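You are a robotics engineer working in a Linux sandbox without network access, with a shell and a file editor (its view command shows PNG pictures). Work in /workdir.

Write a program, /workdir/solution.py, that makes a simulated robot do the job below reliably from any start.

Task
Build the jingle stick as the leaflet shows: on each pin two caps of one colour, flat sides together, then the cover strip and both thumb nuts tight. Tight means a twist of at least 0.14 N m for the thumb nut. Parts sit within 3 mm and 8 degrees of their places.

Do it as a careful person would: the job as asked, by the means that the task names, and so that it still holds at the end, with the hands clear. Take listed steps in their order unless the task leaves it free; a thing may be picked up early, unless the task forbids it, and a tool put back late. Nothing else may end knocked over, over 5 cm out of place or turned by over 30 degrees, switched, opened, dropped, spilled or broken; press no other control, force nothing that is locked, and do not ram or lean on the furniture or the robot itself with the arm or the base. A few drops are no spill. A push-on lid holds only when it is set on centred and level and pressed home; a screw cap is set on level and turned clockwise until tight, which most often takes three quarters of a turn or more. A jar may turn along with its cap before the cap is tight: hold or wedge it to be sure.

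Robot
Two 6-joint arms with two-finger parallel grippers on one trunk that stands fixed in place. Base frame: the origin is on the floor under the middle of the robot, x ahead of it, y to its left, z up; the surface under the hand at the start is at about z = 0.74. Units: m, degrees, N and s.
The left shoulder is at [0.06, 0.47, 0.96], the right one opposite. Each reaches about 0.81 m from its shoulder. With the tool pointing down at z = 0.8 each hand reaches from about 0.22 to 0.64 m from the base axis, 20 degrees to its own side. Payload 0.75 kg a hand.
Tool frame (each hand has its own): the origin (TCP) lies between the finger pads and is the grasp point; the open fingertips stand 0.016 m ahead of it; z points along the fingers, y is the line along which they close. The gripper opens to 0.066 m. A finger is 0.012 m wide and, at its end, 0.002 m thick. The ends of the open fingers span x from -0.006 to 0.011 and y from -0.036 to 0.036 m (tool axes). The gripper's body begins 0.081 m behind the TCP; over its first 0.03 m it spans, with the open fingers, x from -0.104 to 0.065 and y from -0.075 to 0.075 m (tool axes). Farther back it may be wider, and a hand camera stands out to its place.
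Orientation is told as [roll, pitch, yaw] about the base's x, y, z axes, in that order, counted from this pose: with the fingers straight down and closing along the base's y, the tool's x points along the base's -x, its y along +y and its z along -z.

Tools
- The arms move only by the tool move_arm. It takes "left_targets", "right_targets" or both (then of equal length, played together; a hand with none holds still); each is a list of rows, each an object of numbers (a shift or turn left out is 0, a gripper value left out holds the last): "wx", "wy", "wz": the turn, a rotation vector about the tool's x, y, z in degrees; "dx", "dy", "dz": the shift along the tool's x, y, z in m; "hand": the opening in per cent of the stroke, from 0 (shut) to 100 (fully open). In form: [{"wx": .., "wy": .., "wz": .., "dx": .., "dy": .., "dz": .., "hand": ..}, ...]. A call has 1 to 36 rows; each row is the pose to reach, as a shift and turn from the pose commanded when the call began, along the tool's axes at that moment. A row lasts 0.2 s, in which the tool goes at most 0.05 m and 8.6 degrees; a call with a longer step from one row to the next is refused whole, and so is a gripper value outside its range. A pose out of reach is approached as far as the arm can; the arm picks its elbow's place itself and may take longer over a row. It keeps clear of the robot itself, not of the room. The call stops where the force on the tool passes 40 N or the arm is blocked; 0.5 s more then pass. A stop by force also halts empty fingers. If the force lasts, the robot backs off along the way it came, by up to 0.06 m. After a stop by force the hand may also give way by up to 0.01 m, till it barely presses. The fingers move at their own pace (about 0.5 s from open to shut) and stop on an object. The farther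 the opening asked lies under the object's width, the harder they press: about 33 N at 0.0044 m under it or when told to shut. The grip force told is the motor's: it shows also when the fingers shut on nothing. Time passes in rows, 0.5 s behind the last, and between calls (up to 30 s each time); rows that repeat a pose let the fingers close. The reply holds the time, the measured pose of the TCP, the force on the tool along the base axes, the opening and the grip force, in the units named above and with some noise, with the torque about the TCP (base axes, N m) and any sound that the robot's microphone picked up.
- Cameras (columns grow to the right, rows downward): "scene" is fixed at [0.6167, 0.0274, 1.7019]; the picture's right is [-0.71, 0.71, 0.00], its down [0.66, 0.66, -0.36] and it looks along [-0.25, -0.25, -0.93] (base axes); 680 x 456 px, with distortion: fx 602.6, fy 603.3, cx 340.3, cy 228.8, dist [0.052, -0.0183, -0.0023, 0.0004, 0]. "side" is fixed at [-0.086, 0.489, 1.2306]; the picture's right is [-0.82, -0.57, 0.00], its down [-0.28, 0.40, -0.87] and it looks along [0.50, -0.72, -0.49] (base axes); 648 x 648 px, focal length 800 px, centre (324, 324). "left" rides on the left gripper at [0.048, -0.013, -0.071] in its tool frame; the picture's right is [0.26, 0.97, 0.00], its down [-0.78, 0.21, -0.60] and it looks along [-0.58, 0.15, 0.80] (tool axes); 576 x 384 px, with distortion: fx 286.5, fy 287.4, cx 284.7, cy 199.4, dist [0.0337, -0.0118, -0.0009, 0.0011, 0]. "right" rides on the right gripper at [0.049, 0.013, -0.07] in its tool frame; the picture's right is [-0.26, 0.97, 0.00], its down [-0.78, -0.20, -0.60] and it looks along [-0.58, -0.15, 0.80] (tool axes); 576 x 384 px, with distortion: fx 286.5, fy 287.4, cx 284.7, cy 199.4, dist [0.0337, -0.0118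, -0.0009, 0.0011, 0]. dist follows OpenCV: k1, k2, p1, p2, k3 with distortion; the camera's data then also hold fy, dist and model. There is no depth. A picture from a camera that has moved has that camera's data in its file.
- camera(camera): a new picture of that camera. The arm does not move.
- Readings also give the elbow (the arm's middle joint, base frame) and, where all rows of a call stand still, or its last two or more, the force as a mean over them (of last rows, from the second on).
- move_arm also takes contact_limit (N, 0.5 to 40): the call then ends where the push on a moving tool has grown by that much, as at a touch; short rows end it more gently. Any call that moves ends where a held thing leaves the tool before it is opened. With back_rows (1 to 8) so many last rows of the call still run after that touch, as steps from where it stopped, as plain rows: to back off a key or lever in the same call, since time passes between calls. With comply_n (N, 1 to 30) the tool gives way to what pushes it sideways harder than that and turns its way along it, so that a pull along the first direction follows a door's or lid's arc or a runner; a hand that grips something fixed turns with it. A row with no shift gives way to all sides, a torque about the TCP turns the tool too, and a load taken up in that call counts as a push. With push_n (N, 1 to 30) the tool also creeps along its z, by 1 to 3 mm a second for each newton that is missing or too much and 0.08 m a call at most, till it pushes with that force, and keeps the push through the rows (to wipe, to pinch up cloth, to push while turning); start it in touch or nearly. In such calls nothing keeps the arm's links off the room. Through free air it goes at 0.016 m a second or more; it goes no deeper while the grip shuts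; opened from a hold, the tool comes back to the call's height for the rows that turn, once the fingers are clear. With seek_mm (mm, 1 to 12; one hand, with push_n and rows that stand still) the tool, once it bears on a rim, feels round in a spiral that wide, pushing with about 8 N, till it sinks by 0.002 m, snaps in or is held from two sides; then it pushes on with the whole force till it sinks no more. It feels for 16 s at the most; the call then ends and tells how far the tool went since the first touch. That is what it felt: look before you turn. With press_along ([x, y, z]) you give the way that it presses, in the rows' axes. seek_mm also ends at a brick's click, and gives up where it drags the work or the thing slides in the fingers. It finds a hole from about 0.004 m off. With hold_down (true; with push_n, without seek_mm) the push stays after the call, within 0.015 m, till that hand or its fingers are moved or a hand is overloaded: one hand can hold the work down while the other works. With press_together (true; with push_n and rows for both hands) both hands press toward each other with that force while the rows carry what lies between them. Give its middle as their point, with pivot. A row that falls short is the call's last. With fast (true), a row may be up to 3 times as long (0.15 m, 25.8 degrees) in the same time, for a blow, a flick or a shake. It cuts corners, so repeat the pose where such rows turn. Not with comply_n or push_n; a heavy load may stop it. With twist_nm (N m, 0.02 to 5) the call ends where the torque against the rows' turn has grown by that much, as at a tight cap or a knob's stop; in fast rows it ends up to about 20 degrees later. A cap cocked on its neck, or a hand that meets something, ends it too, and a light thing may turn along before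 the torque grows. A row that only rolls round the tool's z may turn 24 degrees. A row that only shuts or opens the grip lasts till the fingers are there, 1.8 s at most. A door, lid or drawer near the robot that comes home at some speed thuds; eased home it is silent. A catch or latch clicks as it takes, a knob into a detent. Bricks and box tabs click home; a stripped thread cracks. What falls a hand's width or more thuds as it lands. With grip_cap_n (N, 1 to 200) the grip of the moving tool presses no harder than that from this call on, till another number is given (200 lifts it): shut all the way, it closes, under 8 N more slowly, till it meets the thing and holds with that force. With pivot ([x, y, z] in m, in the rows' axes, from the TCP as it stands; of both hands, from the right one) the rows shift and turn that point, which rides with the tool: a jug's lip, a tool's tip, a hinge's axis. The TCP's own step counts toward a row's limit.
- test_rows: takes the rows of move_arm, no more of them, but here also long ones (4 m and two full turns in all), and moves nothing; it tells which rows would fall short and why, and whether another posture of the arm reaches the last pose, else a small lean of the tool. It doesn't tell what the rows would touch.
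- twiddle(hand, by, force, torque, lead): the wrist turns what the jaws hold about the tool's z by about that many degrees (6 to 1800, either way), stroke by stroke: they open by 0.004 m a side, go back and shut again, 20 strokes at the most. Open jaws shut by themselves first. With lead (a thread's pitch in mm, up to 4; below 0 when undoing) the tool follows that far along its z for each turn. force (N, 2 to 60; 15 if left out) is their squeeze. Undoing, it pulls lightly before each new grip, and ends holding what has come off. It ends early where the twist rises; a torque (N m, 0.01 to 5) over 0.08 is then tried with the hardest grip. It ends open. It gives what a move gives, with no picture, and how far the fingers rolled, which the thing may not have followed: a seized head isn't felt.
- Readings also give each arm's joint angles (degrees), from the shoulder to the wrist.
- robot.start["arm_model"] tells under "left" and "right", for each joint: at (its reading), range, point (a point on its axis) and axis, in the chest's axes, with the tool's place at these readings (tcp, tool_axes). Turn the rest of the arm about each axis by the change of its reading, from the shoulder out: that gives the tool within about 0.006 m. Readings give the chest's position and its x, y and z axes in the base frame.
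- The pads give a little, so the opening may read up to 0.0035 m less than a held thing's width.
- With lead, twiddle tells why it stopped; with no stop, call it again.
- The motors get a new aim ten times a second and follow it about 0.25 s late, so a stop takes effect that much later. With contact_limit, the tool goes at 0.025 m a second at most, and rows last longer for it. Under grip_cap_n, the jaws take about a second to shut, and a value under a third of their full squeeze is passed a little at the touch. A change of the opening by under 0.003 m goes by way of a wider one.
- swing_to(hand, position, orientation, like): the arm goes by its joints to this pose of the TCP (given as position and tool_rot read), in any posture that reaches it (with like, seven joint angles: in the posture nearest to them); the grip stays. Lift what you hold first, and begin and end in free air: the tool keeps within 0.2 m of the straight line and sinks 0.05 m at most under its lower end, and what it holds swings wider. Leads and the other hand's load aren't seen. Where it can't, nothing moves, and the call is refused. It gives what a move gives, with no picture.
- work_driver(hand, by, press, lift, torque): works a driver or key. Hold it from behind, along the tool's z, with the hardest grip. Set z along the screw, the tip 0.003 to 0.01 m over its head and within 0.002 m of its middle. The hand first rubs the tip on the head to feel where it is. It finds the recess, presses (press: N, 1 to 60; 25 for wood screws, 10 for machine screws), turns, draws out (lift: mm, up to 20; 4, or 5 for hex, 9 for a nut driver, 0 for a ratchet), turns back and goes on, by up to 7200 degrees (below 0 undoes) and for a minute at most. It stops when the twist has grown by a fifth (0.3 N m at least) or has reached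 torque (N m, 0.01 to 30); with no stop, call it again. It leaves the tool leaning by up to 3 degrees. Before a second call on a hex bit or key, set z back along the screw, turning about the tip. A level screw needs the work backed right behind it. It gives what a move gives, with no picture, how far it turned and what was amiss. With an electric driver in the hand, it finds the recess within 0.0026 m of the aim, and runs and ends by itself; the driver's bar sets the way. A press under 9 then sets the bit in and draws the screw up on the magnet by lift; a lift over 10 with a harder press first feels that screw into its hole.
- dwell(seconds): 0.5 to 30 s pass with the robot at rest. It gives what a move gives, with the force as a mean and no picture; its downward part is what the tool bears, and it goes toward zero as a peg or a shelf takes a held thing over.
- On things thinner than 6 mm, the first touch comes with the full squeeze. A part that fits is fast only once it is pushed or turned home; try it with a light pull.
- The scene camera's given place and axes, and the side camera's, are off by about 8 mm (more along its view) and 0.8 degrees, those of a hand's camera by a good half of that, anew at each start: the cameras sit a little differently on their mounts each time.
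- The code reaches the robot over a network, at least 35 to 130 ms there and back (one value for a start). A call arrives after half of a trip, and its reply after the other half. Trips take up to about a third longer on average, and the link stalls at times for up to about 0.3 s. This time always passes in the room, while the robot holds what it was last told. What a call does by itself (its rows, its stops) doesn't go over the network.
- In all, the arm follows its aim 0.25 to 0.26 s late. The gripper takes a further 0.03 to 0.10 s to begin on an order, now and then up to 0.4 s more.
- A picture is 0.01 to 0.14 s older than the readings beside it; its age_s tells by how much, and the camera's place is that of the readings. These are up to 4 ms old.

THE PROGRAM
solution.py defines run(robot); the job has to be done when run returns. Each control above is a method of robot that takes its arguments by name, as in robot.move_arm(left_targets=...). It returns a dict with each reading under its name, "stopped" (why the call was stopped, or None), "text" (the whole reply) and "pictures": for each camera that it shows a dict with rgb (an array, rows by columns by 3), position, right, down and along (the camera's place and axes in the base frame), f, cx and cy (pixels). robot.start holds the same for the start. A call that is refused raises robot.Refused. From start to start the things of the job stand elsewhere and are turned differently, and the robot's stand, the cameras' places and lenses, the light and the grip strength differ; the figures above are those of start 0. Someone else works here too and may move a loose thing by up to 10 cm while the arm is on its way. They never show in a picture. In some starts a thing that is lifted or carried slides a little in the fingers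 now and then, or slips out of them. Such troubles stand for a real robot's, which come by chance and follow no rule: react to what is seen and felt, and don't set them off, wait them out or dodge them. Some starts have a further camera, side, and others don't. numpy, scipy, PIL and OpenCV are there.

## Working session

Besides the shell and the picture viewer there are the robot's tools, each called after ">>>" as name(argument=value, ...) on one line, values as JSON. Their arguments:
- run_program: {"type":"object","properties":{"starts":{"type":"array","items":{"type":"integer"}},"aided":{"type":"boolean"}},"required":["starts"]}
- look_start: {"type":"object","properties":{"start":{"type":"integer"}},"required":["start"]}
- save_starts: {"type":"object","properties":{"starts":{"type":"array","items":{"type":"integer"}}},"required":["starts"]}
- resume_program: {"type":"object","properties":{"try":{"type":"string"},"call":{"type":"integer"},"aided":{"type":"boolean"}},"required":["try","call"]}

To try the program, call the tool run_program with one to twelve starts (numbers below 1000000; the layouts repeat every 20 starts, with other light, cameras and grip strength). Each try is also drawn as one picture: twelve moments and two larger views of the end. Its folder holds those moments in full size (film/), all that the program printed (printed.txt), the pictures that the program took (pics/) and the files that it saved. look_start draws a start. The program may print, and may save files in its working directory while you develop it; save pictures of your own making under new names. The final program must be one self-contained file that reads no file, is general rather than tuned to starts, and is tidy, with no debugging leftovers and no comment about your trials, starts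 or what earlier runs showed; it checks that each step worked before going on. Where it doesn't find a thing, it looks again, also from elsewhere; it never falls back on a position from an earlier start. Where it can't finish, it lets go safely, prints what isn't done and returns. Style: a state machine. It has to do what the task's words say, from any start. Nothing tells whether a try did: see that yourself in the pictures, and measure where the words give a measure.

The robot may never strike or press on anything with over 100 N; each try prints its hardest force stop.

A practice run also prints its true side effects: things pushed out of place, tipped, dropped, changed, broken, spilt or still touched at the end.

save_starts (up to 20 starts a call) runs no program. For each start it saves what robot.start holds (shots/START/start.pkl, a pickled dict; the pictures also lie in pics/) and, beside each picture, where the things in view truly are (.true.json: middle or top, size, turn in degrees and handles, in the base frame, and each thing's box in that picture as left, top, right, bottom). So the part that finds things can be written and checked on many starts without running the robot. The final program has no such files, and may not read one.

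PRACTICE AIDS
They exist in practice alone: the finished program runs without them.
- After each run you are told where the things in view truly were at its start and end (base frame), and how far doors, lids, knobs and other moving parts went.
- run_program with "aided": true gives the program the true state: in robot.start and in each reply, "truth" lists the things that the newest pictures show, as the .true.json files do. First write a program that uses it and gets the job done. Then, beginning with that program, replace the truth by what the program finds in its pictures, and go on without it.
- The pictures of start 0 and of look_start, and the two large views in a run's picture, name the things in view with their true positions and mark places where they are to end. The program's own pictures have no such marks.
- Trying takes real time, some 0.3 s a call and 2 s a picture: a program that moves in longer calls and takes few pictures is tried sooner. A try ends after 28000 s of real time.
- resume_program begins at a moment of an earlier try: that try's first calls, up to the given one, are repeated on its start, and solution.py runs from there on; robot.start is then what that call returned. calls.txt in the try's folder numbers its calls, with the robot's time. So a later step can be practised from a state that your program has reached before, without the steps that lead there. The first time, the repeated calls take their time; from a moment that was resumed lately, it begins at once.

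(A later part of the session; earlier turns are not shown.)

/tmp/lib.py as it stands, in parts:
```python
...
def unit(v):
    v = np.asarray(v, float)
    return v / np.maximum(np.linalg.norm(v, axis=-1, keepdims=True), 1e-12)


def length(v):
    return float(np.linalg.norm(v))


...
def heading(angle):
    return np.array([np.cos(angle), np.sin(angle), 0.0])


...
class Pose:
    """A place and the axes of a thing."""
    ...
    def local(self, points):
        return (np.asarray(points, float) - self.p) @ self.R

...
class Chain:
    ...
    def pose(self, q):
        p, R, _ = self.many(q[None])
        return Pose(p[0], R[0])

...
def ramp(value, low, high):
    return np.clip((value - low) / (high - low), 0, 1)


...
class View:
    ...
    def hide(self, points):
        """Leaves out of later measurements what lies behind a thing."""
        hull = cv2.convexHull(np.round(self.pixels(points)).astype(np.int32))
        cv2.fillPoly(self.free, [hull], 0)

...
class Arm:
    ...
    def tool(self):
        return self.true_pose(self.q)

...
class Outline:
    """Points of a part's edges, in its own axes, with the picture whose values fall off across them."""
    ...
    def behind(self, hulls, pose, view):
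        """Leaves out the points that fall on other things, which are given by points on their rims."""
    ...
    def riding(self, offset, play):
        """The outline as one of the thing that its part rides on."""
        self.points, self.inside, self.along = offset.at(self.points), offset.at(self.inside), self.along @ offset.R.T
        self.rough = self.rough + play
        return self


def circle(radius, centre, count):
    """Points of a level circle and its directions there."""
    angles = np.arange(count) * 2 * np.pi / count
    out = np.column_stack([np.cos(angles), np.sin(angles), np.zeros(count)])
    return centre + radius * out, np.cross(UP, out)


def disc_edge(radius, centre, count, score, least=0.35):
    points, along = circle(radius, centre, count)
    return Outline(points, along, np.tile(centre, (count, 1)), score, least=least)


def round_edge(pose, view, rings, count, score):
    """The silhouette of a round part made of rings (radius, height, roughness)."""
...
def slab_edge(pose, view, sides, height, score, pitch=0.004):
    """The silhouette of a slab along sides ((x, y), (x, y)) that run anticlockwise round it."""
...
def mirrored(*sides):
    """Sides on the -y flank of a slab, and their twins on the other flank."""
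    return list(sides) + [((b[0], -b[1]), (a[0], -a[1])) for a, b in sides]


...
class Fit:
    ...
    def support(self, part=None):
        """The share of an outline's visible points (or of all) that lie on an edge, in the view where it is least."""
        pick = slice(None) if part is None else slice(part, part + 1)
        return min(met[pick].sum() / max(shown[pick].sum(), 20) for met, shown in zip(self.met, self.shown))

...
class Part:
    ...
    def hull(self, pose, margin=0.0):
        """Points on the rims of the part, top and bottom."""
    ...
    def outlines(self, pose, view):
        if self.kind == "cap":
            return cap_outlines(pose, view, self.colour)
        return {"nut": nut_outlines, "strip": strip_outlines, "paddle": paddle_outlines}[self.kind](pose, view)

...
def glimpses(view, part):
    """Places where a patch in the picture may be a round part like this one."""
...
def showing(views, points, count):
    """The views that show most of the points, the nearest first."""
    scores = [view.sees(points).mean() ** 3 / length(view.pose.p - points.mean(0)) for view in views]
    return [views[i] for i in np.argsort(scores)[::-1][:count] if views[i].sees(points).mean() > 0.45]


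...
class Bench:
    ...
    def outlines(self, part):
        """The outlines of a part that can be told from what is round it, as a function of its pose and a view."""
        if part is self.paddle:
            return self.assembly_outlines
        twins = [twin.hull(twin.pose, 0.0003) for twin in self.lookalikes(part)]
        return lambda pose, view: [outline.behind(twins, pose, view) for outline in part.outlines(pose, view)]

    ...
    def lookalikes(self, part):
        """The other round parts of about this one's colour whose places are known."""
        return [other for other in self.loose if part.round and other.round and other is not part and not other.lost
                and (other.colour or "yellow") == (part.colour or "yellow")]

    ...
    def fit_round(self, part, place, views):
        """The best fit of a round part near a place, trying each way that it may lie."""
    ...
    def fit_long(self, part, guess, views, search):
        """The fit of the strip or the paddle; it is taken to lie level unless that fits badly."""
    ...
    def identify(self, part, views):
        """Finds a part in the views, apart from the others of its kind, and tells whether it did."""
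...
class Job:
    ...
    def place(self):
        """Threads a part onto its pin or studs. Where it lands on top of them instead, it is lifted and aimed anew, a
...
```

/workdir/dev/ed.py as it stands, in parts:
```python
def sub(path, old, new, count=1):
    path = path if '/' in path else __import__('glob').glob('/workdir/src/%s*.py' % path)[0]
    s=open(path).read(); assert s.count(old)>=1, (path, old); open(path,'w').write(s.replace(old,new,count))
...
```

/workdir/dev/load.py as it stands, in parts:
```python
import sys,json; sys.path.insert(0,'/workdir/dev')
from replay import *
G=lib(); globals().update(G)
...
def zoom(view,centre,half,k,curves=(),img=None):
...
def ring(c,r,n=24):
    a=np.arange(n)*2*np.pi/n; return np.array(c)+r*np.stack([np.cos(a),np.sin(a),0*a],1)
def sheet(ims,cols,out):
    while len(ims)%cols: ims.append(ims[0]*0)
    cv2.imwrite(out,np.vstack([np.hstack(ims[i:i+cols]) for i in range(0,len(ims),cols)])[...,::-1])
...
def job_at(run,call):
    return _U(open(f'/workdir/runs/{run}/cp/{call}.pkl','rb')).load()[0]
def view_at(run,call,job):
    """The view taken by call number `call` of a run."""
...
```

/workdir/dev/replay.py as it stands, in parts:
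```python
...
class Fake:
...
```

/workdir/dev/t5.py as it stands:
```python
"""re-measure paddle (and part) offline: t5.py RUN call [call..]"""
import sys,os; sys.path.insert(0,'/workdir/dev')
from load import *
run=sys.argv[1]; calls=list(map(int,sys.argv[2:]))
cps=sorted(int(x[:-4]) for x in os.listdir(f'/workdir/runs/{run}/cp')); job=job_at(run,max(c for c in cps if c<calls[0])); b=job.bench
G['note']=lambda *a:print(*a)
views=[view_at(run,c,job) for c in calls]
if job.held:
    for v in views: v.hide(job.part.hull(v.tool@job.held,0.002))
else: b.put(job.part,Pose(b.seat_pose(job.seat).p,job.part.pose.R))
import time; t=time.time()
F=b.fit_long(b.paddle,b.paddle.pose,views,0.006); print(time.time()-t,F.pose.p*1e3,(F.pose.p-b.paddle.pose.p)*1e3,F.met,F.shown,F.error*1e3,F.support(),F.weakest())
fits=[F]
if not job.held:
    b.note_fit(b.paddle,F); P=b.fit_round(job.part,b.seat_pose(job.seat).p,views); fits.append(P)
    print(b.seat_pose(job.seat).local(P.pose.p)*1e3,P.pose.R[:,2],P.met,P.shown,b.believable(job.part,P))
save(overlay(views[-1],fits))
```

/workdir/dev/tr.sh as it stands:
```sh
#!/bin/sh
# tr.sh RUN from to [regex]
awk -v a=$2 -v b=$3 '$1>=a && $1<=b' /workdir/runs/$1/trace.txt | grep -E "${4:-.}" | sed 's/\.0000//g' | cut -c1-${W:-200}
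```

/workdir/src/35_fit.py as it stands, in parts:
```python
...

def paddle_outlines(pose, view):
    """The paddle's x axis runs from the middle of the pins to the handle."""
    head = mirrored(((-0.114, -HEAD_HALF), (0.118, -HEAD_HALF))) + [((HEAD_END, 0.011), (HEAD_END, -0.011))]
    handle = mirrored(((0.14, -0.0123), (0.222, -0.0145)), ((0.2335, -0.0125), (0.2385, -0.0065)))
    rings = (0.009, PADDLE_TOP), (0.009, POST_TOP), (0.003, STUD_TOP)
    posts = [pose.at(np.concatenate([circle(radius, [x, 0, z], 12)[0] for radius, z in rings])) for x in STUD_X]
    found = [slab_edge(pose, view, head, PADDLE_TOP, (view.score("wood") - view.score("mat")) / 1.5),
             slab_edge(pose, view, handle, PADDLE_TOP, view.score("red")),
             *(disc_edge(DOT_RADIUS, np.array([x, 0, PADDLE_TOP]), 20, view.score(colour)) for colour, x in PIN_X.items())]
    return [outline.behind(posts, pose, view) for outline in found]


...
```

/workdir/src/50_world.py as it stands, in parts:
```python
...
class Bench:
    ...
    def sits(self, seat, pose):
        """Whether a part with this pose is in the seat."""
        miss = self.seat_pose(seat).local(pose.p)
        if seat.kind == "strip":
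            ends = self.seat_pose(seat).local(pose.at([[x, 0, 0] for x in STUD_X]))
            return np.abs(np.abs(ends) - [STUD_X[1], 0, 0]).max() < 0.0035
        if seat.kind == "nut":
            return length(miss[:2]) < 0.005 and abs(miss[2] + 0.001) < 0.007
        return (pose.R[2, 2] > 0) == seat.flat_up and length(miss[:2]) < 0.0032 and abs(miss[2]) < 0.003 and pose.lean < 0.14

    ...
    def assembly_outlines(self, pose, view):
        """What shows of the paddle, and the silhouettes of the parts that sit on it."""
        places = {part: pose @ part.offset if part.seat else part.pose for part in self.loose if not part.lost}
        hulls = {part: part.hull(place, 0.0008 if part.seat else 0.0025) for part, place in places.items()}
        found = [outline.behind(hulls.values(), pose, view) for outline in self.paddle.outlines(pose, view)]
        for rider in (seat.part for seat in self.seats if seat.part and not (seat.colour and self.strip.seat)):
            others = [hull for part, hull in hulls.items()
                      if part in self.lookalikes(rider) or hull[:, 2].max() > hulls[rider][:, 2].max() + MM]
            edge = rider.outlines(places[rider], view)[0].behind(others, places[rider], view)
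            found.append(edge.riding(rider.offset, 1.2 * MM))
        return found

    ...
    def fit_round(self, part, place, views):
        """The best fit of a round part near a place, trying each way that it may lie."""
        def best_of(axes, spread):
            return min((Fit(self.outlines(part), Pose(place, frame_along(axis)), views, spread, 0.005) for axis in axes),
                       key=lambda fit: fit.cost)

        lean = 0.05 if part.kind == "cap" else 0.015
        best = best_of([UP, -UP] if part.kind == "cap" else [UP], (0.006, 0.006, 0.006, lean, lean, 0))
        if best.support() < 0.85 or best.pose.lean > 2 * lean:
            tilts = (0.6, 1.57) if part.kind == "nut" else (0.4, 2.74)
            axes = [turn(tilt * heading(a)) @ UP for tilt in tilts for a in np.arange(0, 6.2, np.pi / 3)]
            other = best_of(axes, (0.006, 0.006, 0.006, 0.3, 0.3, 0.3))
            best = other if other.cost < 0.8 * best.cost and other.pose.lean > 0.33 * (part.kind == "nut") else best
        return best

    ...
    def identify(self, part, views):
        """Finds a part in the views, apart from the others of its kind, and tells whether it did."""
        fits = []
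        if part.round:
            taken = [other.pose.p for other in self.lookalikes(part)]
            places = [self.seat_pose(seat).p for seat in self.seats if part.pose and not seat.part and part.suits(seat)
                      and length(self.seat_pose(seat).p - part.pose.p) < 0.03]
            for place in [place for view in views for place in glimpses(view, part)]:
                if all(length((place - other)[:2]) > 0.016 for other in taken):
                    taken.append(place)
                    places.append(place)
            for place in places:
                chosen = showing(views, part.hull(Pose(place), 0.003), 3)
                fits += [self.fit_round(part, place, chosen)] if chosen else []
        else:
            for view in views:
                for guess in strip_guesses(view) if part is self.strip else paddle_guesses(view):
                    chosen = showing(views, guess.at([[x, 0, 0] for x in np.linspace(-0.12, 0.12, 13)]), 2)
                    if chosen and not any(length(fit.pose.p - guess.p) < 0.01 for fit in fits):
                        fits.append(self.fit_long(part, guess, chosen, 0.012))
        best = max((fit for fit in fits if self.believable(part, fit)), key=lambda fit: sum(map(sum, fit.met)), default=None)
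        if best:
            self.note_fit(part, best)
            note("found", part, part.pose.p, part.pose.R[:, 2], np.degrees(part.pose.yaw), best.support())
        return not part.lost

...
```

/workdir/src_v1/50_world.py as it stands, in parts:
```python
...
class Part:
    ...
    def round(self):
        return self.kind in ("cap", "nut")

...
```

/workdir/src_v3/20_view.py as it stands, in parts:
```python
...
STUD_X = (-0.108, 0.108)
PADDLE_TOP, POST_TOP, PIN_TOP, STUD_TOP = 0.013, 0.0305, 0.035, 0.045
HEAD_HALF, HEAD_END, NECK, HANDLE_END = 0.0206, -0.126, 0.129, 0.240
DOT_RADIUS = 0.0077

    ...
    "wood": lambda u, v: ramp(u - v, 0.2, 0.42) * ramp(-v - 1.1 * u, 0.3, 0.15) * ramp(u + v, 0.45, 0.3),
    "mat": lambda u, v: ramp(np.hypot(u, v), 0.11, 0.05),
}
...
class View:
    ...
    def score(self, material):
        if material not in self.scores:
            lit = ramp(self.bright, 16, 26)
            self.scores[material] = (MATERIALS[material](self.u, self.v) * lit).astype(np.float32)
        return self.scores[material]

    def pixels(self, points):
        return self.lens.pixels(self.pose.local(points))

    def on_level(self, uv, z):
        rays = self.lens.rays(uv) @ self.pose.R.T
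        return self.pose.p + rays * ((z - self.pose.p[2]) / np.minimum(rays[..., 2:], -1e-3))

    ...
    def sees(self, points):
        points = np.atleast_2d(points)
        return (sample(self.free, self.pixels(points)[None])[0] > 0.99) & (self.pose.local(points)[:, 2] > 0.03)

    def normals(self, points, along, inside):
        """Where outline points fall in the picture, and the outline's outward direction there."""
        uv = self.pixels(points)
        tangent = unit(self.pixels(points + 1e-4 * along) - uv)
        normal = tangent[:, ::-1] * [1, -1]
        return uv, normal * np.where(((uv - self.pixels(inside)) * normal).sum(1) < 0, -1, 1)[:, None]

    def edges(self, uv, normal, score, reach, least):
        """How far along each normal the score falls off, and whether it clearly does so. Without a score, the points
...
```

View /workdir/v/a.png

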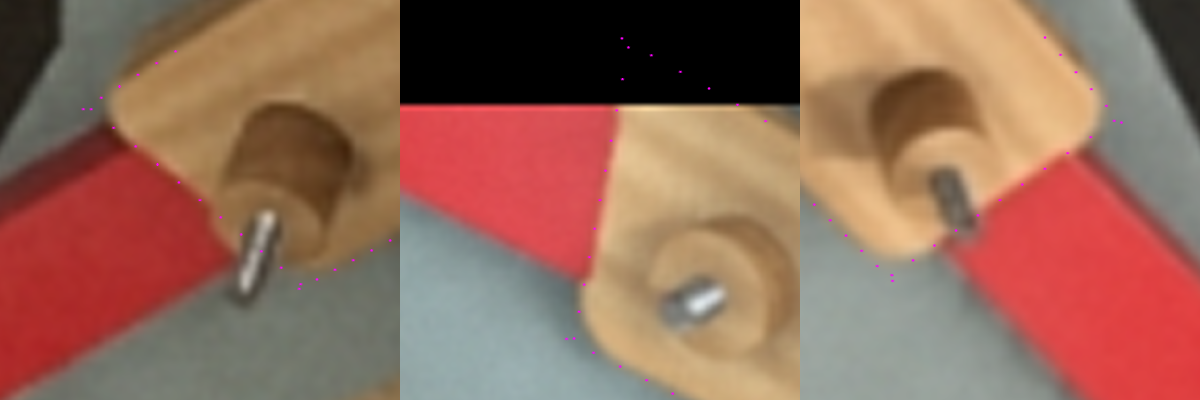

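```bash
cd /workdir; cat dev/ed.py; sed -n 60,194p src/20_view.py; cat > /tmp/a.py <<'E'
import sys; sys.path.insert(0,'/workdir/dev')
from load import *
res={}
def probe(pose,view):
    wood=(view.score("wood") - view.score("mat"))/1.5
    out={}
    out['neck']=slab_edge(pose,view,[((0.128,0.0095),(0.128,-0.0095))],PADDLE_TOP,view.score('red'),0.002); out['neck'].points[:,2]=PADDLE_TOP; out['neck'].inside[:,2]=PADDLE_TOP
    out['end']=slab_edge(pose,view,[((-0.128,0.011),(-0.128,-0.011))],PADDLE_TOP,wood,0.002)
    out['side']=slab_edge(pose,view,mirrored(((-0.114,-HEAD_HALF),(0.114,-HEAD_HALF))),PADDLE_TOP,wood)
    r=0.006; k=r*(1-np.sqrt(.5)); cx,cy=0.128-k,HEAD_HALF-k; e=0.0004
    out['corner+']=slab_edge(pose,view,mirrored(((cx-e,-cy-e),(cx+e,-cy+e))),PADDLE_TOP,wood)
    out['corner-']=slab_edge(pose,view,mirrored(((-cx-e,-cy+e),(-cx+e,-cy-e))),PADDLE_TOP,wood)
    rings = (0.009, PADDLE_TOP), (0.009, POST_TOP), (0.003, STUD_TOP)
    posts = [pose.at(np.concatenate([circle(radius, [x, 0, z], 12)[0] for radius, z in rings])) for x in STUD_X]
    return {k:o.behind(posts,pose,view) for k,o in out.items()}
import os
for run in ['025_start0','025_start2','025_start6','025_start8']:
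    cps=sorted(int(x[:-4]) for x in os.listdir(f'/workdir/runs/{run}/cp')); job=job_at(run,cps[1]); b=job.bench
    f=Fake('/workdir/runs/'+run); P0=b.paddle.pose
    cams=[i+1 for i,(n,k,r) in enumerate(f.log[:cps[1]+6]) if n=='camera']
    for c in cams[8:]:
        v=view_at(run,c,job)
        if length(v.pose.p-P0.p)>.33: continue
        F=b.fit_long(b.paddle,P0,[v],0.004)
        if F.shown[0][2:6].sum()<40 or F.support()<.7: continue
        P=F.pose
        for k,o in probe(P,v).items():
            pts=P.at(o.points); sc=v.lens.f[0]/v.pose.local(pts)[:,2]
            uv,n=v.normals(pts,o.along@P.R.T,P.at(o.inside)); sh=v.sees(pts)&~o.hidden
            if not sh.any(): continue
            off,found=v.edges(uv,n,o.score,float(.0035*np.median(sc[sh])),o.least); ok=found&sh
            if ok.any():
                w=v.on_level(uv+n*off[:,None],0) if 0 else None
                g=((v.pixels(pts+unit(pts-P.at(o.inside))*1e-3)-uv)*n).sum(1)
                res.setdefault(k,[]).append(round(float(np.median((off/g)[ok])),2))
for k,x in res.items(): print(k,np.median(x),np.std(x).round(2),x)
E
python3 /tmp/a.py
```

```text
def sub(path, old, new, count=1):
    path = path if '/' in path else __import__('glob').glob('/workdir/src/%s*.py' % path)[0]
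    s=open(path).read(); assert s.count(old)>=1, (path, old); open(path,'w').write(s.replace(old,new,count))
def between(path, a, b, new):
    path = path if '/' in path else __import__('glob').glob('/workdir/src/%s*.py' % path)[0]
    s=open(path).read(); i=s.index(a); j=s.index(b,i); open(path,'w').write(s[:i]+new+s[j:])


def finger_edges(width):
    """Points on the straight edges of both fingers, the edges' directions and a point inside each, in tool axes."""
    points, along, inside = [], [], []
    for s in (1, -1):
        y = width / 2 / MM
        for d in np.linspace(3, 26, 8):
            points.append([8.07 + 0.21 * d, s * (y + 2.27 + 0.42 * d), 16 - d])
            along.append([0.21, s * 0.42, -1])
            inside.append([4 + 0.21 * d, s * y, 16 - d])
        for x in np.linspace(0.5, 5.5, 5):
            points.append([x, s * y, 16])
            along.append([1, 0, 0])
            inside.append([x, s * (y + 3), 12])
        for d in np.linspace(3, 55, 10):
            points.append([-1.71 - 0.36 * d, s * (y + 0.1 * d), 16 - d])
            along.append([-0.36, s * 0.1, -1])
            inside.append([0.3 - 0.36 * d, s * (y + 4 + 0.1 * d), 16 - d])
    return np.array(points) * MM, unit(along), np.array(inside) * MM


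def finger_outlines(width):
    """For each finger, a polygon in tool axes that covers it as its own hand's camera sees it."""
    shape = np.array([[-30, 8, -62], [-16, 4, -24], [-1.7, 0, 16], [8.1, 0, 16], [8.1, 2.3, 16], [17.5, 21, -29],
                      [22, 33, -34], [22, 60, -36], [-10, 60, -62]]) * MM
    return [(shape + [0, width / 2, 0]) * [1, s, 1] for s in (1, -1)]


class View:
    """A picture with its colours beside the mat's, and the place it was taken from."""

    def __init__(self, picture, cast, arm=None):
        self.lens = Lens(picture)
        self.pose = camera_pose(picture)
        self.rgb = (cv2.GaussianBlur(picture["rgb"].astype(np.float32), (0, 0), 0.7) + 8) / cast.astype(np.float32)
        logs = np.log(self.rgb)
        self.u, self.v = logs[..., 0] - logs[..., 1], logs[..., 2] - logs[..., 1]
        self.bright = self.rgb.mean(-1)
        self.level = np.log(self.bright)
        self.scores = {}
        self.free = np.ones(self.u.shape, np.float32)
        self.arm = arm
        if arm:
            self.q = arm.chain.joints(self.pose @ arm.nominal_mount.inverse(), arm.q)[0]
            self.width = arm.width
            self.refresh()

    def refresh(self):
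        """Takes over the arm's newest calibration."""
        self.tool = self.arm.true_pose(self.q)
        self.pose = self.tool @ self.arm.mount
        self.free[:] = 1
        for outline in finger_outlines(self.width):
            dense = np.concatenate([np.linspace(a, b, 6) for a, b in zip(outline, np.roll(outline, -1, 0))])
            polygon = np.round(self.pixels(self.tool.at(dense))).astype(np.int32)
            cv2.fillPoly(self.free, [polygon], 0)
        self.free[[0, 1, -2, -1]] = 0
        self.free[:, [0, 1, -2, -1]] = 0

    def hide(self, points):
        """Leaves out of later measurements what lies behind a thing."""
        hull = cv2.convexHull(np.round(self.pixels(points)).astype(np.int32))
        cv2.fillPoly(self.free, [hull], 0)

    def score(self, material):
        if material not in self.scores:
            lit = ramp(self.bright, 16, 26)
            self.scores[material] = (MATERIALS[material](self.u, self.v) * lit).astype(np.float32)
        return self.scores[material]

    def pixels(self, points):
        return self.lens.pixels(self.pose.local(points))

    def on_level(self, uv, z):
        rays = self.lens.rays(uv) @ self.pose.R.T
        return self.pose.p + rays * ((z - self.pose.p[2]) / np.minimum(rays[..., 2:], -1e-3))

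    def scale(self, point):
        """Pixels per metre at a point."""
        return self.lens.f[0] / max(self.pose.local(point)[2], 0.01)

    def sees(self, points):
        points = np.atleast_2d(points)
        return (sample(self.free, self.pixels(points)[None])[0] > 0.99) & (self.pose.local(points)[:, 2] > 0.03)

    def normals(self, points, along, inside):
        """Where outline points fall in the picture, and the outline's outward direction there."""
        uv = self.pixels(points)
        tangent = unit(self.pixels(points + 1e-4 * along) - uv)
        normal = tangent[:, ::-1] * [1, -1]
        return uv, normal * np.where(((uv - self.pixels(inside)) * normal).sum(1) < 0, -1, 1)[:, None]

    def edges(self, uv, normal, score, reach, least):
        """How far along each normal the score falls off, and whether it clearly does so. Without a score, the points
        ring a hole, and whatever differs from the colour round it counts as inside."""
        t = np.arange(-np.ceil(reach) - 4, np.ceil(reach) + 4.1, 0.5)
        places = uv[:, None] + normal[:, None] * t[:, None]
        colours = sample(self.rgb, places)
        if score is None:
            logs = np.log(colours)
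            logs -= np.median(logs[:, -5:].reshape(-1, 3), axis=0)
            level = logs.mean(2)
            profile = np.minimum(np.abs(level) + 1.5 * np.linalg.norm(logs - level[..., None], axis=2), 0.7)
        else:
            profile = sample(score, places)
        rows = np.arange(len(uv))[:, None]
        fall = profile[:, 4:-12] - profile[:, 12:-4]
        k = (fall * (1 - 0.4 * (t[8:-8] / (reach + 0.5)) ** 2)).argmax(1)[:, None] + 8
        found = fall[rows, k - 8][:, 0] > least
        window = colours[rows, k + np.arange(-6, 7)]
        change, beyond = window[:, :3].mean(1) - window[:, -3:].mean(1), unit(window[:, -3:].mean(1))
        change -= 0.7 * (change * beyond).sum(1, keepdims=True) * beyond
        slope = np.maximum(((window[:, :-2] - window[:, 2:]) * change[:, None]).sum(2), 0)
        weight = np.maximum(slope - 0.5 * slope.max(1, keepdims=True), 0) + 1e-9
        offset = t[k[:, 0]] + weight @ np.arange(-2.5, 2.6, 0.5) / weight.sum(1)
        found &= sample(self.free, places)[rows, k + np.array([-4, 0, 6])].min(1) > 0.99
        return offset, found

    def blobs(self, material, level=0.5):
        """Patches of a material: outline, outlines of their holes."""
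        mask = (self.score(material) > level).astype(np.uint8)
        mask = cv2.morphologyEx(mask, cv2.MORPH_OPEN, np.ones((2, 2), np.uint8), anchor=(0, 0))
        mask = np.roll(mask, (1, 1), (0, 1))
        outlines, tree = cv2.findContours(mask, cv2.RETR_CCOMP, cv2.CHAIN_APPROX_NONE)
        for i, outline in enumerate(outlines):
            if tree[0, i, 3] < 0 and len(outline) >= 12:
                yield outline, [hole for j, hole in enumerate(outlines) if tree[0, j, 3] == i]

    def around(self, outline, image, gap=4.0):
        """The image's values on a ring just outside an outline."""
        points = outline[:, 0].astype(float)
        return sample(image, (points + gap * unit(points - points.mean(0)))[None])[0]


end -2.815 0.75 [-2.76, -2.2, -2.62, -3.06, -2.87, -2.24, -4.05, -4.4]
side -0.27 0.25 [-0.99, -0.57, -0.26, -0.04, -0.49, -0.47, -0.14, 0.07, 0.0, -0.75, -0.4, -0.24, -0.56, -0.41, -0.29, 0.02, -0.07, 0.06, -0.31, -0.49, -0.41, -0.27, -0.25, 0.24, -0.34, -0.14, -0.07, -0.19, -0.45, -0.36, -0.31, -0.08, -0.1]
corner- -3.75 0.79 [-3.75, -2.54, -3.33, -4.15, -3.47, -4.73, -5.04]
neck -0.265 0.18 [-0.28, -0.14, -0.16, 0.08, -0.04, -0.21, -0.29, -0.45, -0.2, -0.19, -0.3, -0.31, -0.15, -0.32, -0.24, -0.54, -0.44, -0.47, -0.73, -0.25, -0.49, -0.02]
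corner+ -0.07 0.35 [0.64, -0.39, 0.01, -0.53, -0.48, -0.47, -0.31, 0.03, -0.07, -0.05, -0.05, -0.45, -0.51, 0.2, 0.27, -0.17, 0.12, -0.0, 0.1, -0.61, -1.03, 0.03, -0.24]/tmp/a.py:35: RuntimeWarning: divide by zero encountered in divide
  res.setdefault(k,[]).append(round(float(np.median((off/g)[ok])),2))
```

```bash
cd /workdir; cat > /tmp/b.py <<'E'
import sys,os; sys.path.insert(0,'/workdir/dev')
from load import *
ims=[]
for run in ['025_start0','025_start2','025_start6','025_start8']:
    cps=sorted(int(x[:-4]) for x in os.listdir(f'/workdir/runs/{run}/cp')); job=job_at(run,cps[1]); b=job.bench
    f=Fake('/workdir/runs/'+run); P0=b.paddle.pose
    cams=[i+1 for i,(n,k,r) in enumerate(f.log[:cps[1]+6]) if n=='camera']
    for c in cams[8:]:
        v=view_at(run,c,job); e=P0.at([-.122,0,PADDLE_TOP])
        if length(v.pose.p-e)>.3 or not v.sees(e)[0]: continue
        F=b.fit_long(b.paddle,P0,[v],0.004)
        if F.shown[0][2:6].sum()<40 or F.support()<.7: continue
        P=F.pose
        cur=[P.at([[HEAD_END,y,z] for y in np.linspace(-.02,.02,11) for z in(0,PADDLE_TOP)]),P.at([[x,s*HEAD_HALF,PADDLE_TOP] for x in np.arange(-.126,-.1,.004) for s in(1,-1)])]
        ims.append(zoom(v,e,.03,320,cur))
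sheet(ims[:8],4,'/workdir/v/a.png')
E
python3 /tmp/b.py
```

```text
(no output)
```

View /workdir/v/a.png

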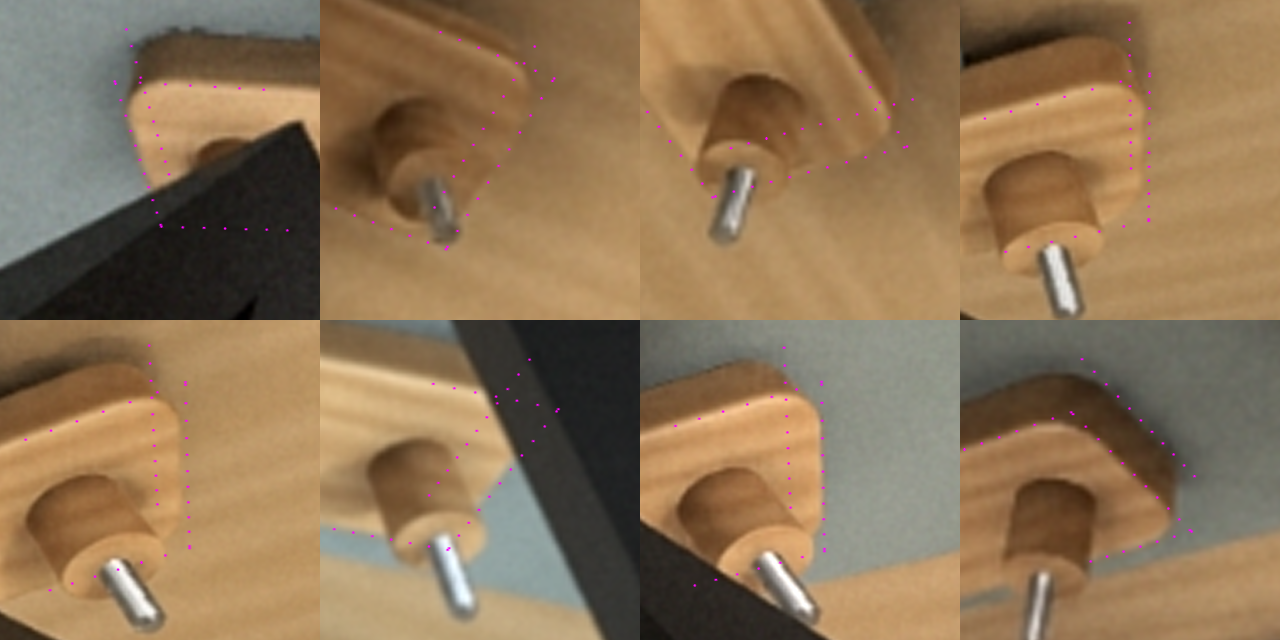

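```bash
cd /workdir; cp -r src src_v4; PYTHONPATH=dev python3 - <<'E'
from ed import *
sub('20','0.0206, -0.126, 0.129, 0.240','0.0206, -0.1255, 0.1283, 0.240')
sub('20','DOT_RADIUS = 0.0077','DOT_RADIUS, CORNER = 0.0077, 0.006')
sub('35','''    head = mirrored(((-0.114, -HEAD_HALF), (0.118, -HEAD_HALF))) + [((HEAD_END, 0.011), (HEAD_END, -0.011))]
''','''    head = mirrored(((-0.114, -HEAD_HALF), (0.118, -HEAD_HALF))) + [((HEAD_END, 0.011), (HEAD_END, -0.011))]
    for x, angles in ((HEAD_END + CORNER, (195, 225, 255)), (NECK - CORNER, (285, 315, 345))):
        arc = [x, CORNER - HEAD_HALF] + CORNER * np.array([heading(angle)[:2] for angle in np.radians(angles)])
        head += mirrored(*zip(arc, arc[1:]))
    neck = np.linspace([NECK, -0.0095, PADDLE_TOP], [NECK, 0.0095, PADDLE_TOP], 8)
''')
sub('35','''             *(disc_edge(DOT_RADIUS''','''             Outline(neck, np.tile([0.0, 1.0, 0.0], (8, 1)), neck + [0.003, 0, 0], view.score("red")),
             *(disc_edge(DOT_RADIUS''')
sub('50','''            edge = rider.outlines(places[rider], view)[0].behind(others, places[rider], view)
            found.append(edge.riding(rider.offset, 1.2 * MM))
''','''            edges = rider.outlines(places[rider], view)
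            for edge in edges[:1] + edges[3:]:
                found.append(edge.behind(others, places[rider], view).riding(rider.offset, 1.2 * MM))
''')
sub('50','best.support() < 0.85 or','best.support() < 0.93 or')
sub('50','pose.lean < 0.14','pose.lean < 0.2')
E
grep -n "NECK" src/*.py | cut -c1-120; for a in "025_start2 377" "025_start2 416" "025_start0 401" "025_start0 433" "025_start2 326" "025_start8 449" "025_start8 397"; do echo $a; dev/tr.sh ${a% *} ${a#* } $((${a#* }+24)) "measure paddle" | cut -c1-75; python3 dev/t5.py $a | cut -c1-260| tr -s ' '; done 2>&1
cat > /tmp/a.py <<'E'
import sys,os; sys.path.insert(0,'/workdir/dev')
from load import *
ims=[]
for run,p in [('025_start8',[.315,-.1647,.7539]),('025_start6',[.2938,-.0116,.7532])]:
    cps=sorted(int(x[:-4]) for x in os.listdir(f'/workdir/runs/{run}/cp')); job=job_at(run,cps[1]); b=job.bench
    f=Fake('/workdir/runs/'+run); nut=b.loose[-1]; nut.lost=True
    views=[view_at(run,i+1,job) for i,(n,k,r) in enumerate(f.log[:cps[1]]) if n=='camera']
    print([np.round(g,3).tolist() for v in views for g in glimpses(v,nut) if length((g-p)[:2])<.02])
    ch=showing(views,nut.hull(Pose(p),.003),3); F=b.fit_round(nut,np.array(p),ch); print(F.pose.p,F.met,F.shown)
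    ims+=[zoom(v,p,.025,300) for v in ch]
sheet(ims,3,'/workdir/v/a.png')
print(np.degrees(job.arms[0].chain.limits).round())
E
python3 /tmp/a.py
```

```text
src/20_view.py:15:HEAD_HALF, HEAD_END, NECK, HANDLE_END = 0.0206, -0.1255, 0.1283, 0.240
src/35_fit.py:98:    for x, angles in ((HEAD_END + CORNER, (195, 225, 255)), (NECK - CORNER, (285, 315, 345))):
src/35_fit.py:101:    neck = np.linspace([NECK, -0.0095, PADDLE_TOP], [NECK, 0.0095, PADDLE_TOP], 8)
src/50_world.py:141:                yield Pose(np.r_[np.array(centre) * MM, MAT_Z] - heading(yaw) * (NECK + HANDLE_END) 
src/55_plan.py:132:                    borne = own[:, 0] < NECK
025_start2 377
377 measure paddle [0.2949 -0.0685 0.7491] moved [-0.34 3.34 -0.29] 0.0869 
395 measure paddle [0.2958 -0.0711 0.7500] moved [0.94 -2.59 0.90] 0.1901 l
0.19753050804138184 [295.23 -71.56 749.27] [ 0.03 0.32 -0.09] [array([15., 5., 1., 0., 0., 0., 0., 19., 12., 0., 0., 0., 0.])] [array([16., 6., 1., 0., 0., 0., 0., 21., 12., 0., 0., 0., 0.])] [0.3 0.22 0.44 1.92 1.95 2.64] 0.9285714285714
025_start2 416
416 measure paddle [0.2958 -0.0685 0.7492] moved [0.01 2.61 -0.78] -0.1085 
431 measure paddle [0.2961 -0.0721 0.7484] moved [0.29 -3.54 -0.83] -0.0925
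0.20168375968933105 [296.2 -70.76 749.09] [ 0.4 0.38 -0.89] [array([31., 18., 4., 0., 0., 0., 0., 8., 2., 0., 0., 0., 0.])] [array([36., 18., 4., 0., 0., 0., 0., 11., 3., 0., 0., 0., 0.])] [0.13 0.13 0.46 1.95 1.99 0.84] 0.875 0.8611111
025_start0 401
401 measure paddle [0.2704 -0.1349 0.7490] moved [-0.30 0.73 1.03] -0.0449 
414 measure paddle [0.2710 -0.1362 0.7492] moved [0.57 -1.35 0.15] 0.2963 l
0.17438602447509766 [ 270.49 -136. 749.14] [-0.2 -0.41 1.15] [array([12., 7., 1., 0., 0., 0., 0., 17., 12., 0., 0., 0., 0.])] [array([12., 7., 1., 0., 0., 0., 0., 18., 12., 0., 0., 0., 0.])] [0.42 0.22 0.44 1.91 1.95 3.5 ] 0.98 0.94444
025_start0 433
433 measure paddle [0.2692 -0.1376 0.7490] moved [-1.80 -1.42 -0.14] -0.630
446 measure paddle [0.2708 -0.1359 0.7487] moved [1.62 1.74 -0.27] 0.4708 l
449 measure paddle [0.2704 -0.1381 0.7485] moved [-0.40 -2.25 -0.24] -0.090
0.21639657020568848 [ 269.39 -136.39 749. ] [-1.57 -0.19 -0.15] [array([ 7., 12., 1., 0., 0., 0., 0., 14., 0., 0., 0., 0., 0.])] [array([ 7., 13., 1., 0., 0., 0., 0., 15., 0., 0., 0., 0., 0.])] [0.52 0.43 0.47 1.98 1.98 3.99] 0.9444444444
025_start2 326
326 measure paddle [0.2942 -0.0716 0.7492] moved [0.44 1.48 -2.21] -0.5252 
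337 measure paddle [0.2952 -0.0719 0.7494] moved [1.01 -0.29 0.19] 0.4503 l
0.18686842918395996 [293.91 -70.03 748.93] [ 0.16 3.04 -2.46] [array([41., 0., 0., 0., 0., 0., 0., 19., 0., 0., 0., 8.])] [array([41., 0., 0., 0., 0., 0., 0., 26., 0., 0., 0., 12.])] [0.18 0.46 0.41 1.94 1.96 1.28] 0.8607594936708861 0.6666
025_start8 449
449 measure paddle [0.4334 -0.0328 0.7491] moved [0.22 -0.71 -0.02] 0.0444 
460 measure paddle [0.4333 -0.0341 0.7510] moved [-0.10 -1.30 1.97] -0.4393
462 measure paddle [0.4328 -0.0333 0.7499] moved [-0.46 0.82 -1.19] 0.1651 
0.13530898094177246 [433.16 -31.59 749.13] [0.02 0.52 0.04] [array([50., 42., 8., 0., 0., 0., 0., 18., 0., 0., 0., 12., 0.])] [array([52., 44., 8., 0., 0., 0., 0., 24., 0., 0., 0., 12., 0.])] [0.16 0.12 0.42 1.8 1.95 0.61] 0.9285714285714286
025_start8 397
397 measure paddle [0.4330 -0.0312 0.7491] moved [1.87 -1.33 -2.02] 0.1020 
411 measure paddle [0.4331 -0.0321 0.7491] moved [0.13 -0.87 0.04] -0.4422 
0.19646859169006348 [432.83 -30.8 748.76] [ 1.69 -0.89 -2.31] [array([37., 0., 0., 0., 0., 0., 0., 12., 0., 0., 0., 0.])] [array([44., 0., 0., 0., 0., 0., 0., 15., 0., 0., 0., 0.])] [0.27 0.19 0.49 1.99 1.99 1.24] 0.8305084745762712 0.8
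[[0.315, -0.164, 0.756], [0.314, -0.164, 0.756], [0.317, -0.165, 0.756], [0.316, -0.166, 0.756], [0.318, -0.162, 0.756]]
[ 0.32 -0.16  0.75] [array([ 0., 16.]), array([39., 16.]), array([ 7., 16.])] [array([42., 16.]), array([42., 16.]), array([42., 16.])]
[[0.299, -0.009, 0.756], [0.294, -0.012, 0.756], [0.294, -0.016, 0.756], [0.298, -0.015, 0.756], [0.295, -0.011, 0.756], [0.295, -0.01, 0.756], [0.297, -0.01, 0.756]]
[ 0.29 -0.01  0.75] [array([18., 16.]), array([42., 16.]), array([42., 16.])] [array([42., 16.]), array([42., 16.]), array([42., 16.])]
[[-175.  175.]
 [-104.   70.]
 [   2.  178.]
 [-175.  175.]
 [-105.  126.]
 [-175.  175.]]
```

View /workdir/v/a.png

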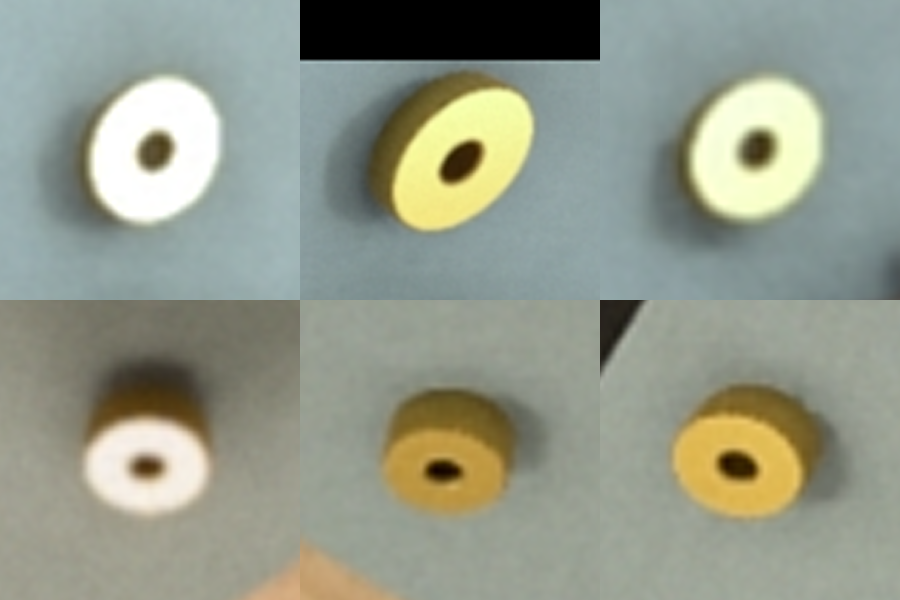

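```bash
cd /workdir; cat > /tmp/a.py <<'E'
import sys,os; sys.path.insert(0,'/workdir/dev')
from load import *
ims=[]
for run,c,x in [('025_start2',326,0),('025_start2',377,1),('025_start2',416,1),('025_start2',443,1),('025_start0',305,0),('025_start0',401,1),('025_start0',433,1),('025_start8',397,0),('025_start8',449,1),('025_start8',347,0),('025_start8',348,1),('025_start2',310,1)]:
    cps=sorted(int(x[:-4]) for x in os.listdir(f'/workdir/runs/{run}/cp')); job=job_at(run,max(k for k in cps if k<c)); b=job.bench
    try: v=view_at(run,c,job)
    except AssertionError: continue
    if job.held: v.hide(job.part.hull(v.tool@job.held,0.002))
    P=b.fit_long(b.paddle,b.paddle.pose,[v],0.006).pose
    ims.append(zoom(v,P.at([STUD_X[x],0,.04]),.014,300,[P.at(ring([STUD_X[x],0,z],r,12)) for z,r in((.037,.0029),(.045,.002))],img=np.clip(v.raw*1.5,0,255).astype(np.uint8)))
sheet(ims,4,'/workdir/v/a.png')
E
python3 /tmp/a.py
```

```text
(no output)
```

View /workdir/v/a.png

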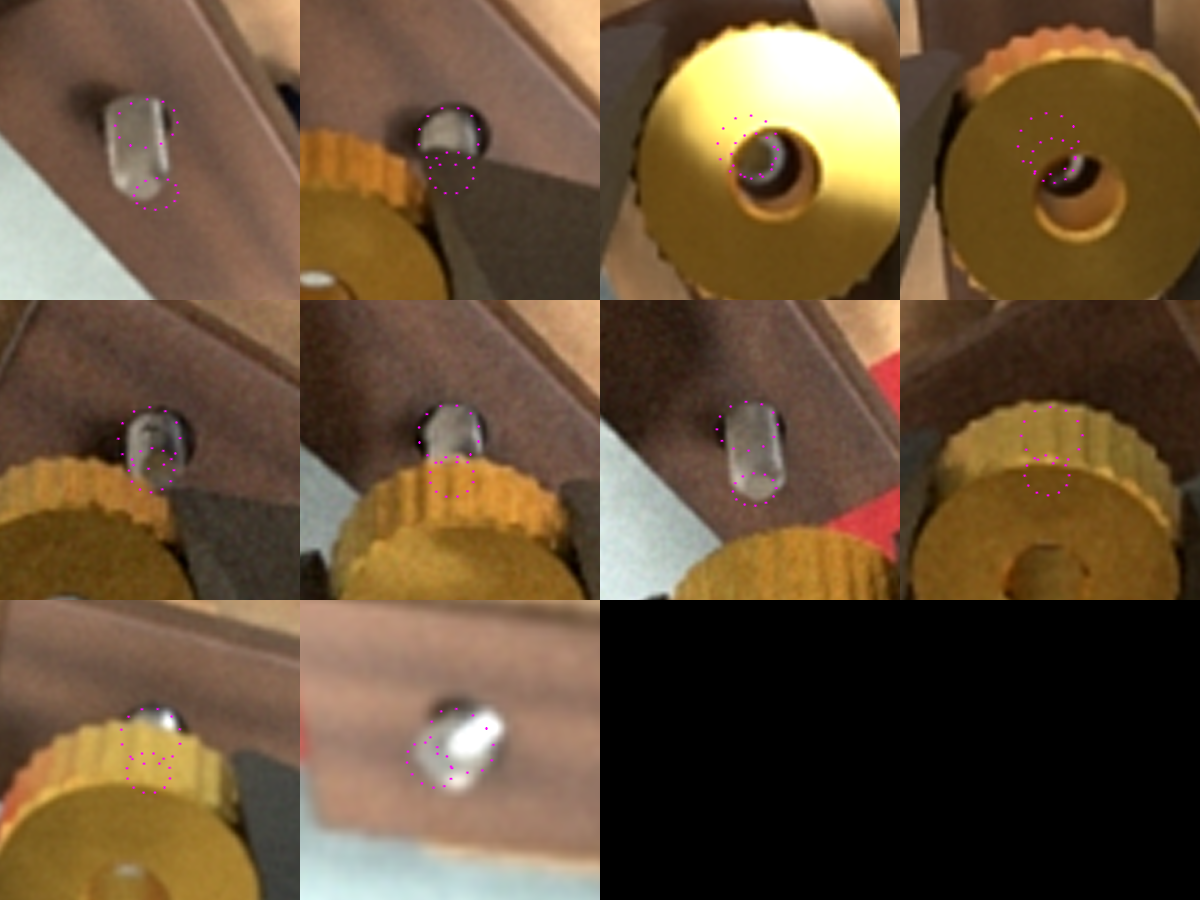

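```bash
cd /workdir; PYTHONPATH=dev python3 - <<'E'
from ed import *
sub('20','''        self.scores = {}
''','''        self.scores = {}
        self.glare = ramp(self.rgb[..., 1] - 8, 232, 248)
''')
sub('20','''            self.scores[material] = (MATERIALS[material](self.u, self.v) * lit).astype(np.float32)
''','''            score = np.maximum(MATERIALS[material](self.u, self.v) * lit, self.glare * (material == "brass"))
            self.scores[material] = score.astype(np.float32)
''')
sub('20','''    "mat": lambda''','''    "steel": lambda u, v: ramp(u - v, 0.5, 0.15),
    "mat": lambda''')
sub('35','''def paddle_outlines(''','''def stud_outline(pose, view, x):
    """The tip of a stud that stands out of the strip."""
    rings = [(0.0025, -0.007, 0.0), (0.0025, -0.0013, 0.0), (0.0017, 0.0, 0.0)]
    tip = Pose([x, 0.0, STUD_TOP])
    edge = round_edge(pose @ tip, view, rings, 28, view.score("steel"))
    edge.hidden |= edge.points[:, 2] < -0.005
    return edge.riding(tip, 0.0)


def paddle_outlines(''')
sub('50','''.riding(rider.offset, 1.2 * MM))
        return found
''','''.riding(rider.offset, 1.2 * MM))
        bare = [seat for seat in self.seats if seat.kind == "nut" and self.strip.seat and not seat.part]
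        nuts = [hull for part, hull in hulls.items() if part.kind == "nut"]
        return found + [stud_outline(pose, view, seat.place[0]).behind(nuts, pose, view) for seat in bare]
''')
sub('50','''            taken = [other.pose.p for other in self.lookalikes(part)]
''','''            taken = [other.pose.p for other in self.lookalikes(part)]
            if part.kind == "nut" and not self.paddle.lost:
                taken.append(self.paddle.pose.at([PIN_X["yellow"], 0.0, PADDLE_TOP]))
''')
E
for a in "025_start2 326" "025_start0 433" "025_start0 305"; do python3 dev/t5.py $a | cut -c1-260| tr -s ' '; cp v/a.png "v/t_${a#* }.png"; done
cat > /tmp/a.py <<'E'
import sys,os; sys.path.insert(0,'/workdir/dev')
from load import *
ims=[]
for run,c,x in [('025_start2',326,0),('025_start2',377,1),('025_start0',305,0),('025_start0',401,1),('025_start0',433,1),('025_start8',347,0),('025_start8',348,1),('025_start2',310,1)]:
    cps=sorted(int(x[:-4]) for x in os.listdir(f'/workdir/runs/{run}/cp')); job=job_at(run,max(k for k in cps if k<c)); b=job.bench
    try: v=view_at(run,c,job)
    except AssertionError: continue
    if job.held: v.hide(job.part.hull(v.tool@job.held,0.002))
    F=b.fit_long(b.paddle,b.paddle.pose,[v],0.006); P=F.pose
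    o=stud_outline(P,v,STUD_X[x]); print(c,P.p*1e3,F.met[0][-2:],F.shown[0][-2:],F.error[:2]*1e3)
    ims.append(zoom(v,P.at([STUD_X[x],0,.04]),.014,300,[P.at(o.points[~o.hidden])],img=np.clip(v.raw*1.5,0,255).astype(np.uint8)))
sheet(ims,4,'/workdir/v/a.png')
for run,p in [('025_start8',[.315,-.1647,.7539]),('025_start6',[.2938,-.0116,.7532])]:
    cps=sorted(int(x[:-4]) for x in os.listdir(f'/workdir/runs/{run}/cp')); job=job_at(run,cps[1]); b=job.bench
    f=Fake('/workdir/runs/'+run); G['note']=print
    views=[view_at(run,i+1,job) for i,(n,k,r) in enumerate(f.log[:cps[1]]) if n=='camera']
    for nut in b.loose[-2:]: nut.lost=True; nut.pose=None
    for nut in b.loose[-2:]: b.identify(nut,views)
E
python3 /tmp/a.py
```

```text
0.2076253890991211 [294.1 -72.57 749.57] [ 0.35 0.5 -1.82] [array([38., 0., 0., 0., 0., 0., 0., 24., 0., 0., 0., 7., 17., 0.])] [array([41., 0., 0., 0., 0., 0., 0., 27., 0., 0., 0., 10., 17., 0.])] [0.18 0.44 0.38 1.88 1.74 1.3 ] 0.9052
0.20599675178527832 [ 269.39 -136.39 749. ] [-1.57 -0.19 -0.15] [array([ 7., 12., 1., 0., 0., 0., 0., 14., 0., 0., 0., 0., 0., 0.])] [array([ 7., 13., 1., 0., 0., 0., 0., 15., 0., 0., 0., 0., 0., 0.])] [0.52 0.43 0.47 1.98 1.98 3.99] 0.
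0.2914848327636719 [ 270.05 -135.93 748.71] [ 0.03 1.19 -1.69] [array([29., 0., 0., 0., 0., 0., 0., 10., 0., 0., 0., 0., 2., 0.])] [array([38., 0., 0., 0., 0., 0., 0., 15., 0., 0., 0., 0., 2., 0.])] [0.21 0.18 0.48 1.89 1.94 1.35] 0.7
326 [294.1  -72.57 749.57] [17.  0.] [17.  0.] [0.18 0.44]
377 [295.23 -71.56 749.27] [0. 0.] [0. 0.] [0.3  0.22]
305 [ 270.05 -135.93  748.71] [2. 0.] [2. 0.] [0.21 0.18]
401 [ 270.49 -136.    749.14] [0. 0.] [0. 0.] [0.42 0.22]
433 [ 269.39 -136.39  749.  ] [0. 0.] [0. 0.] [0.52 0.43]
348 [432.19 -30.56 748.55] [0. 0.] [0. 0.] [0.14 0.16]
found nut [ 0.32 -0.16  0.75] [0. 0. 1.] -6.444460904200769e-17 0.9482758620689655
found nut [0.32 0.29 0.75] [-0.    0.59  0.8 ] -5.936034939088348 0.9523809523809523
found nut [ 0.29 -0.19  0.75] [ 0. -0.  1.] -6.43674991418319e-16 0.9137931034482759
found nut [ 0.29 -0.01  0.75] [0. 0. 1.] 3.1696559485266376e-16 0.7586206896551724
```

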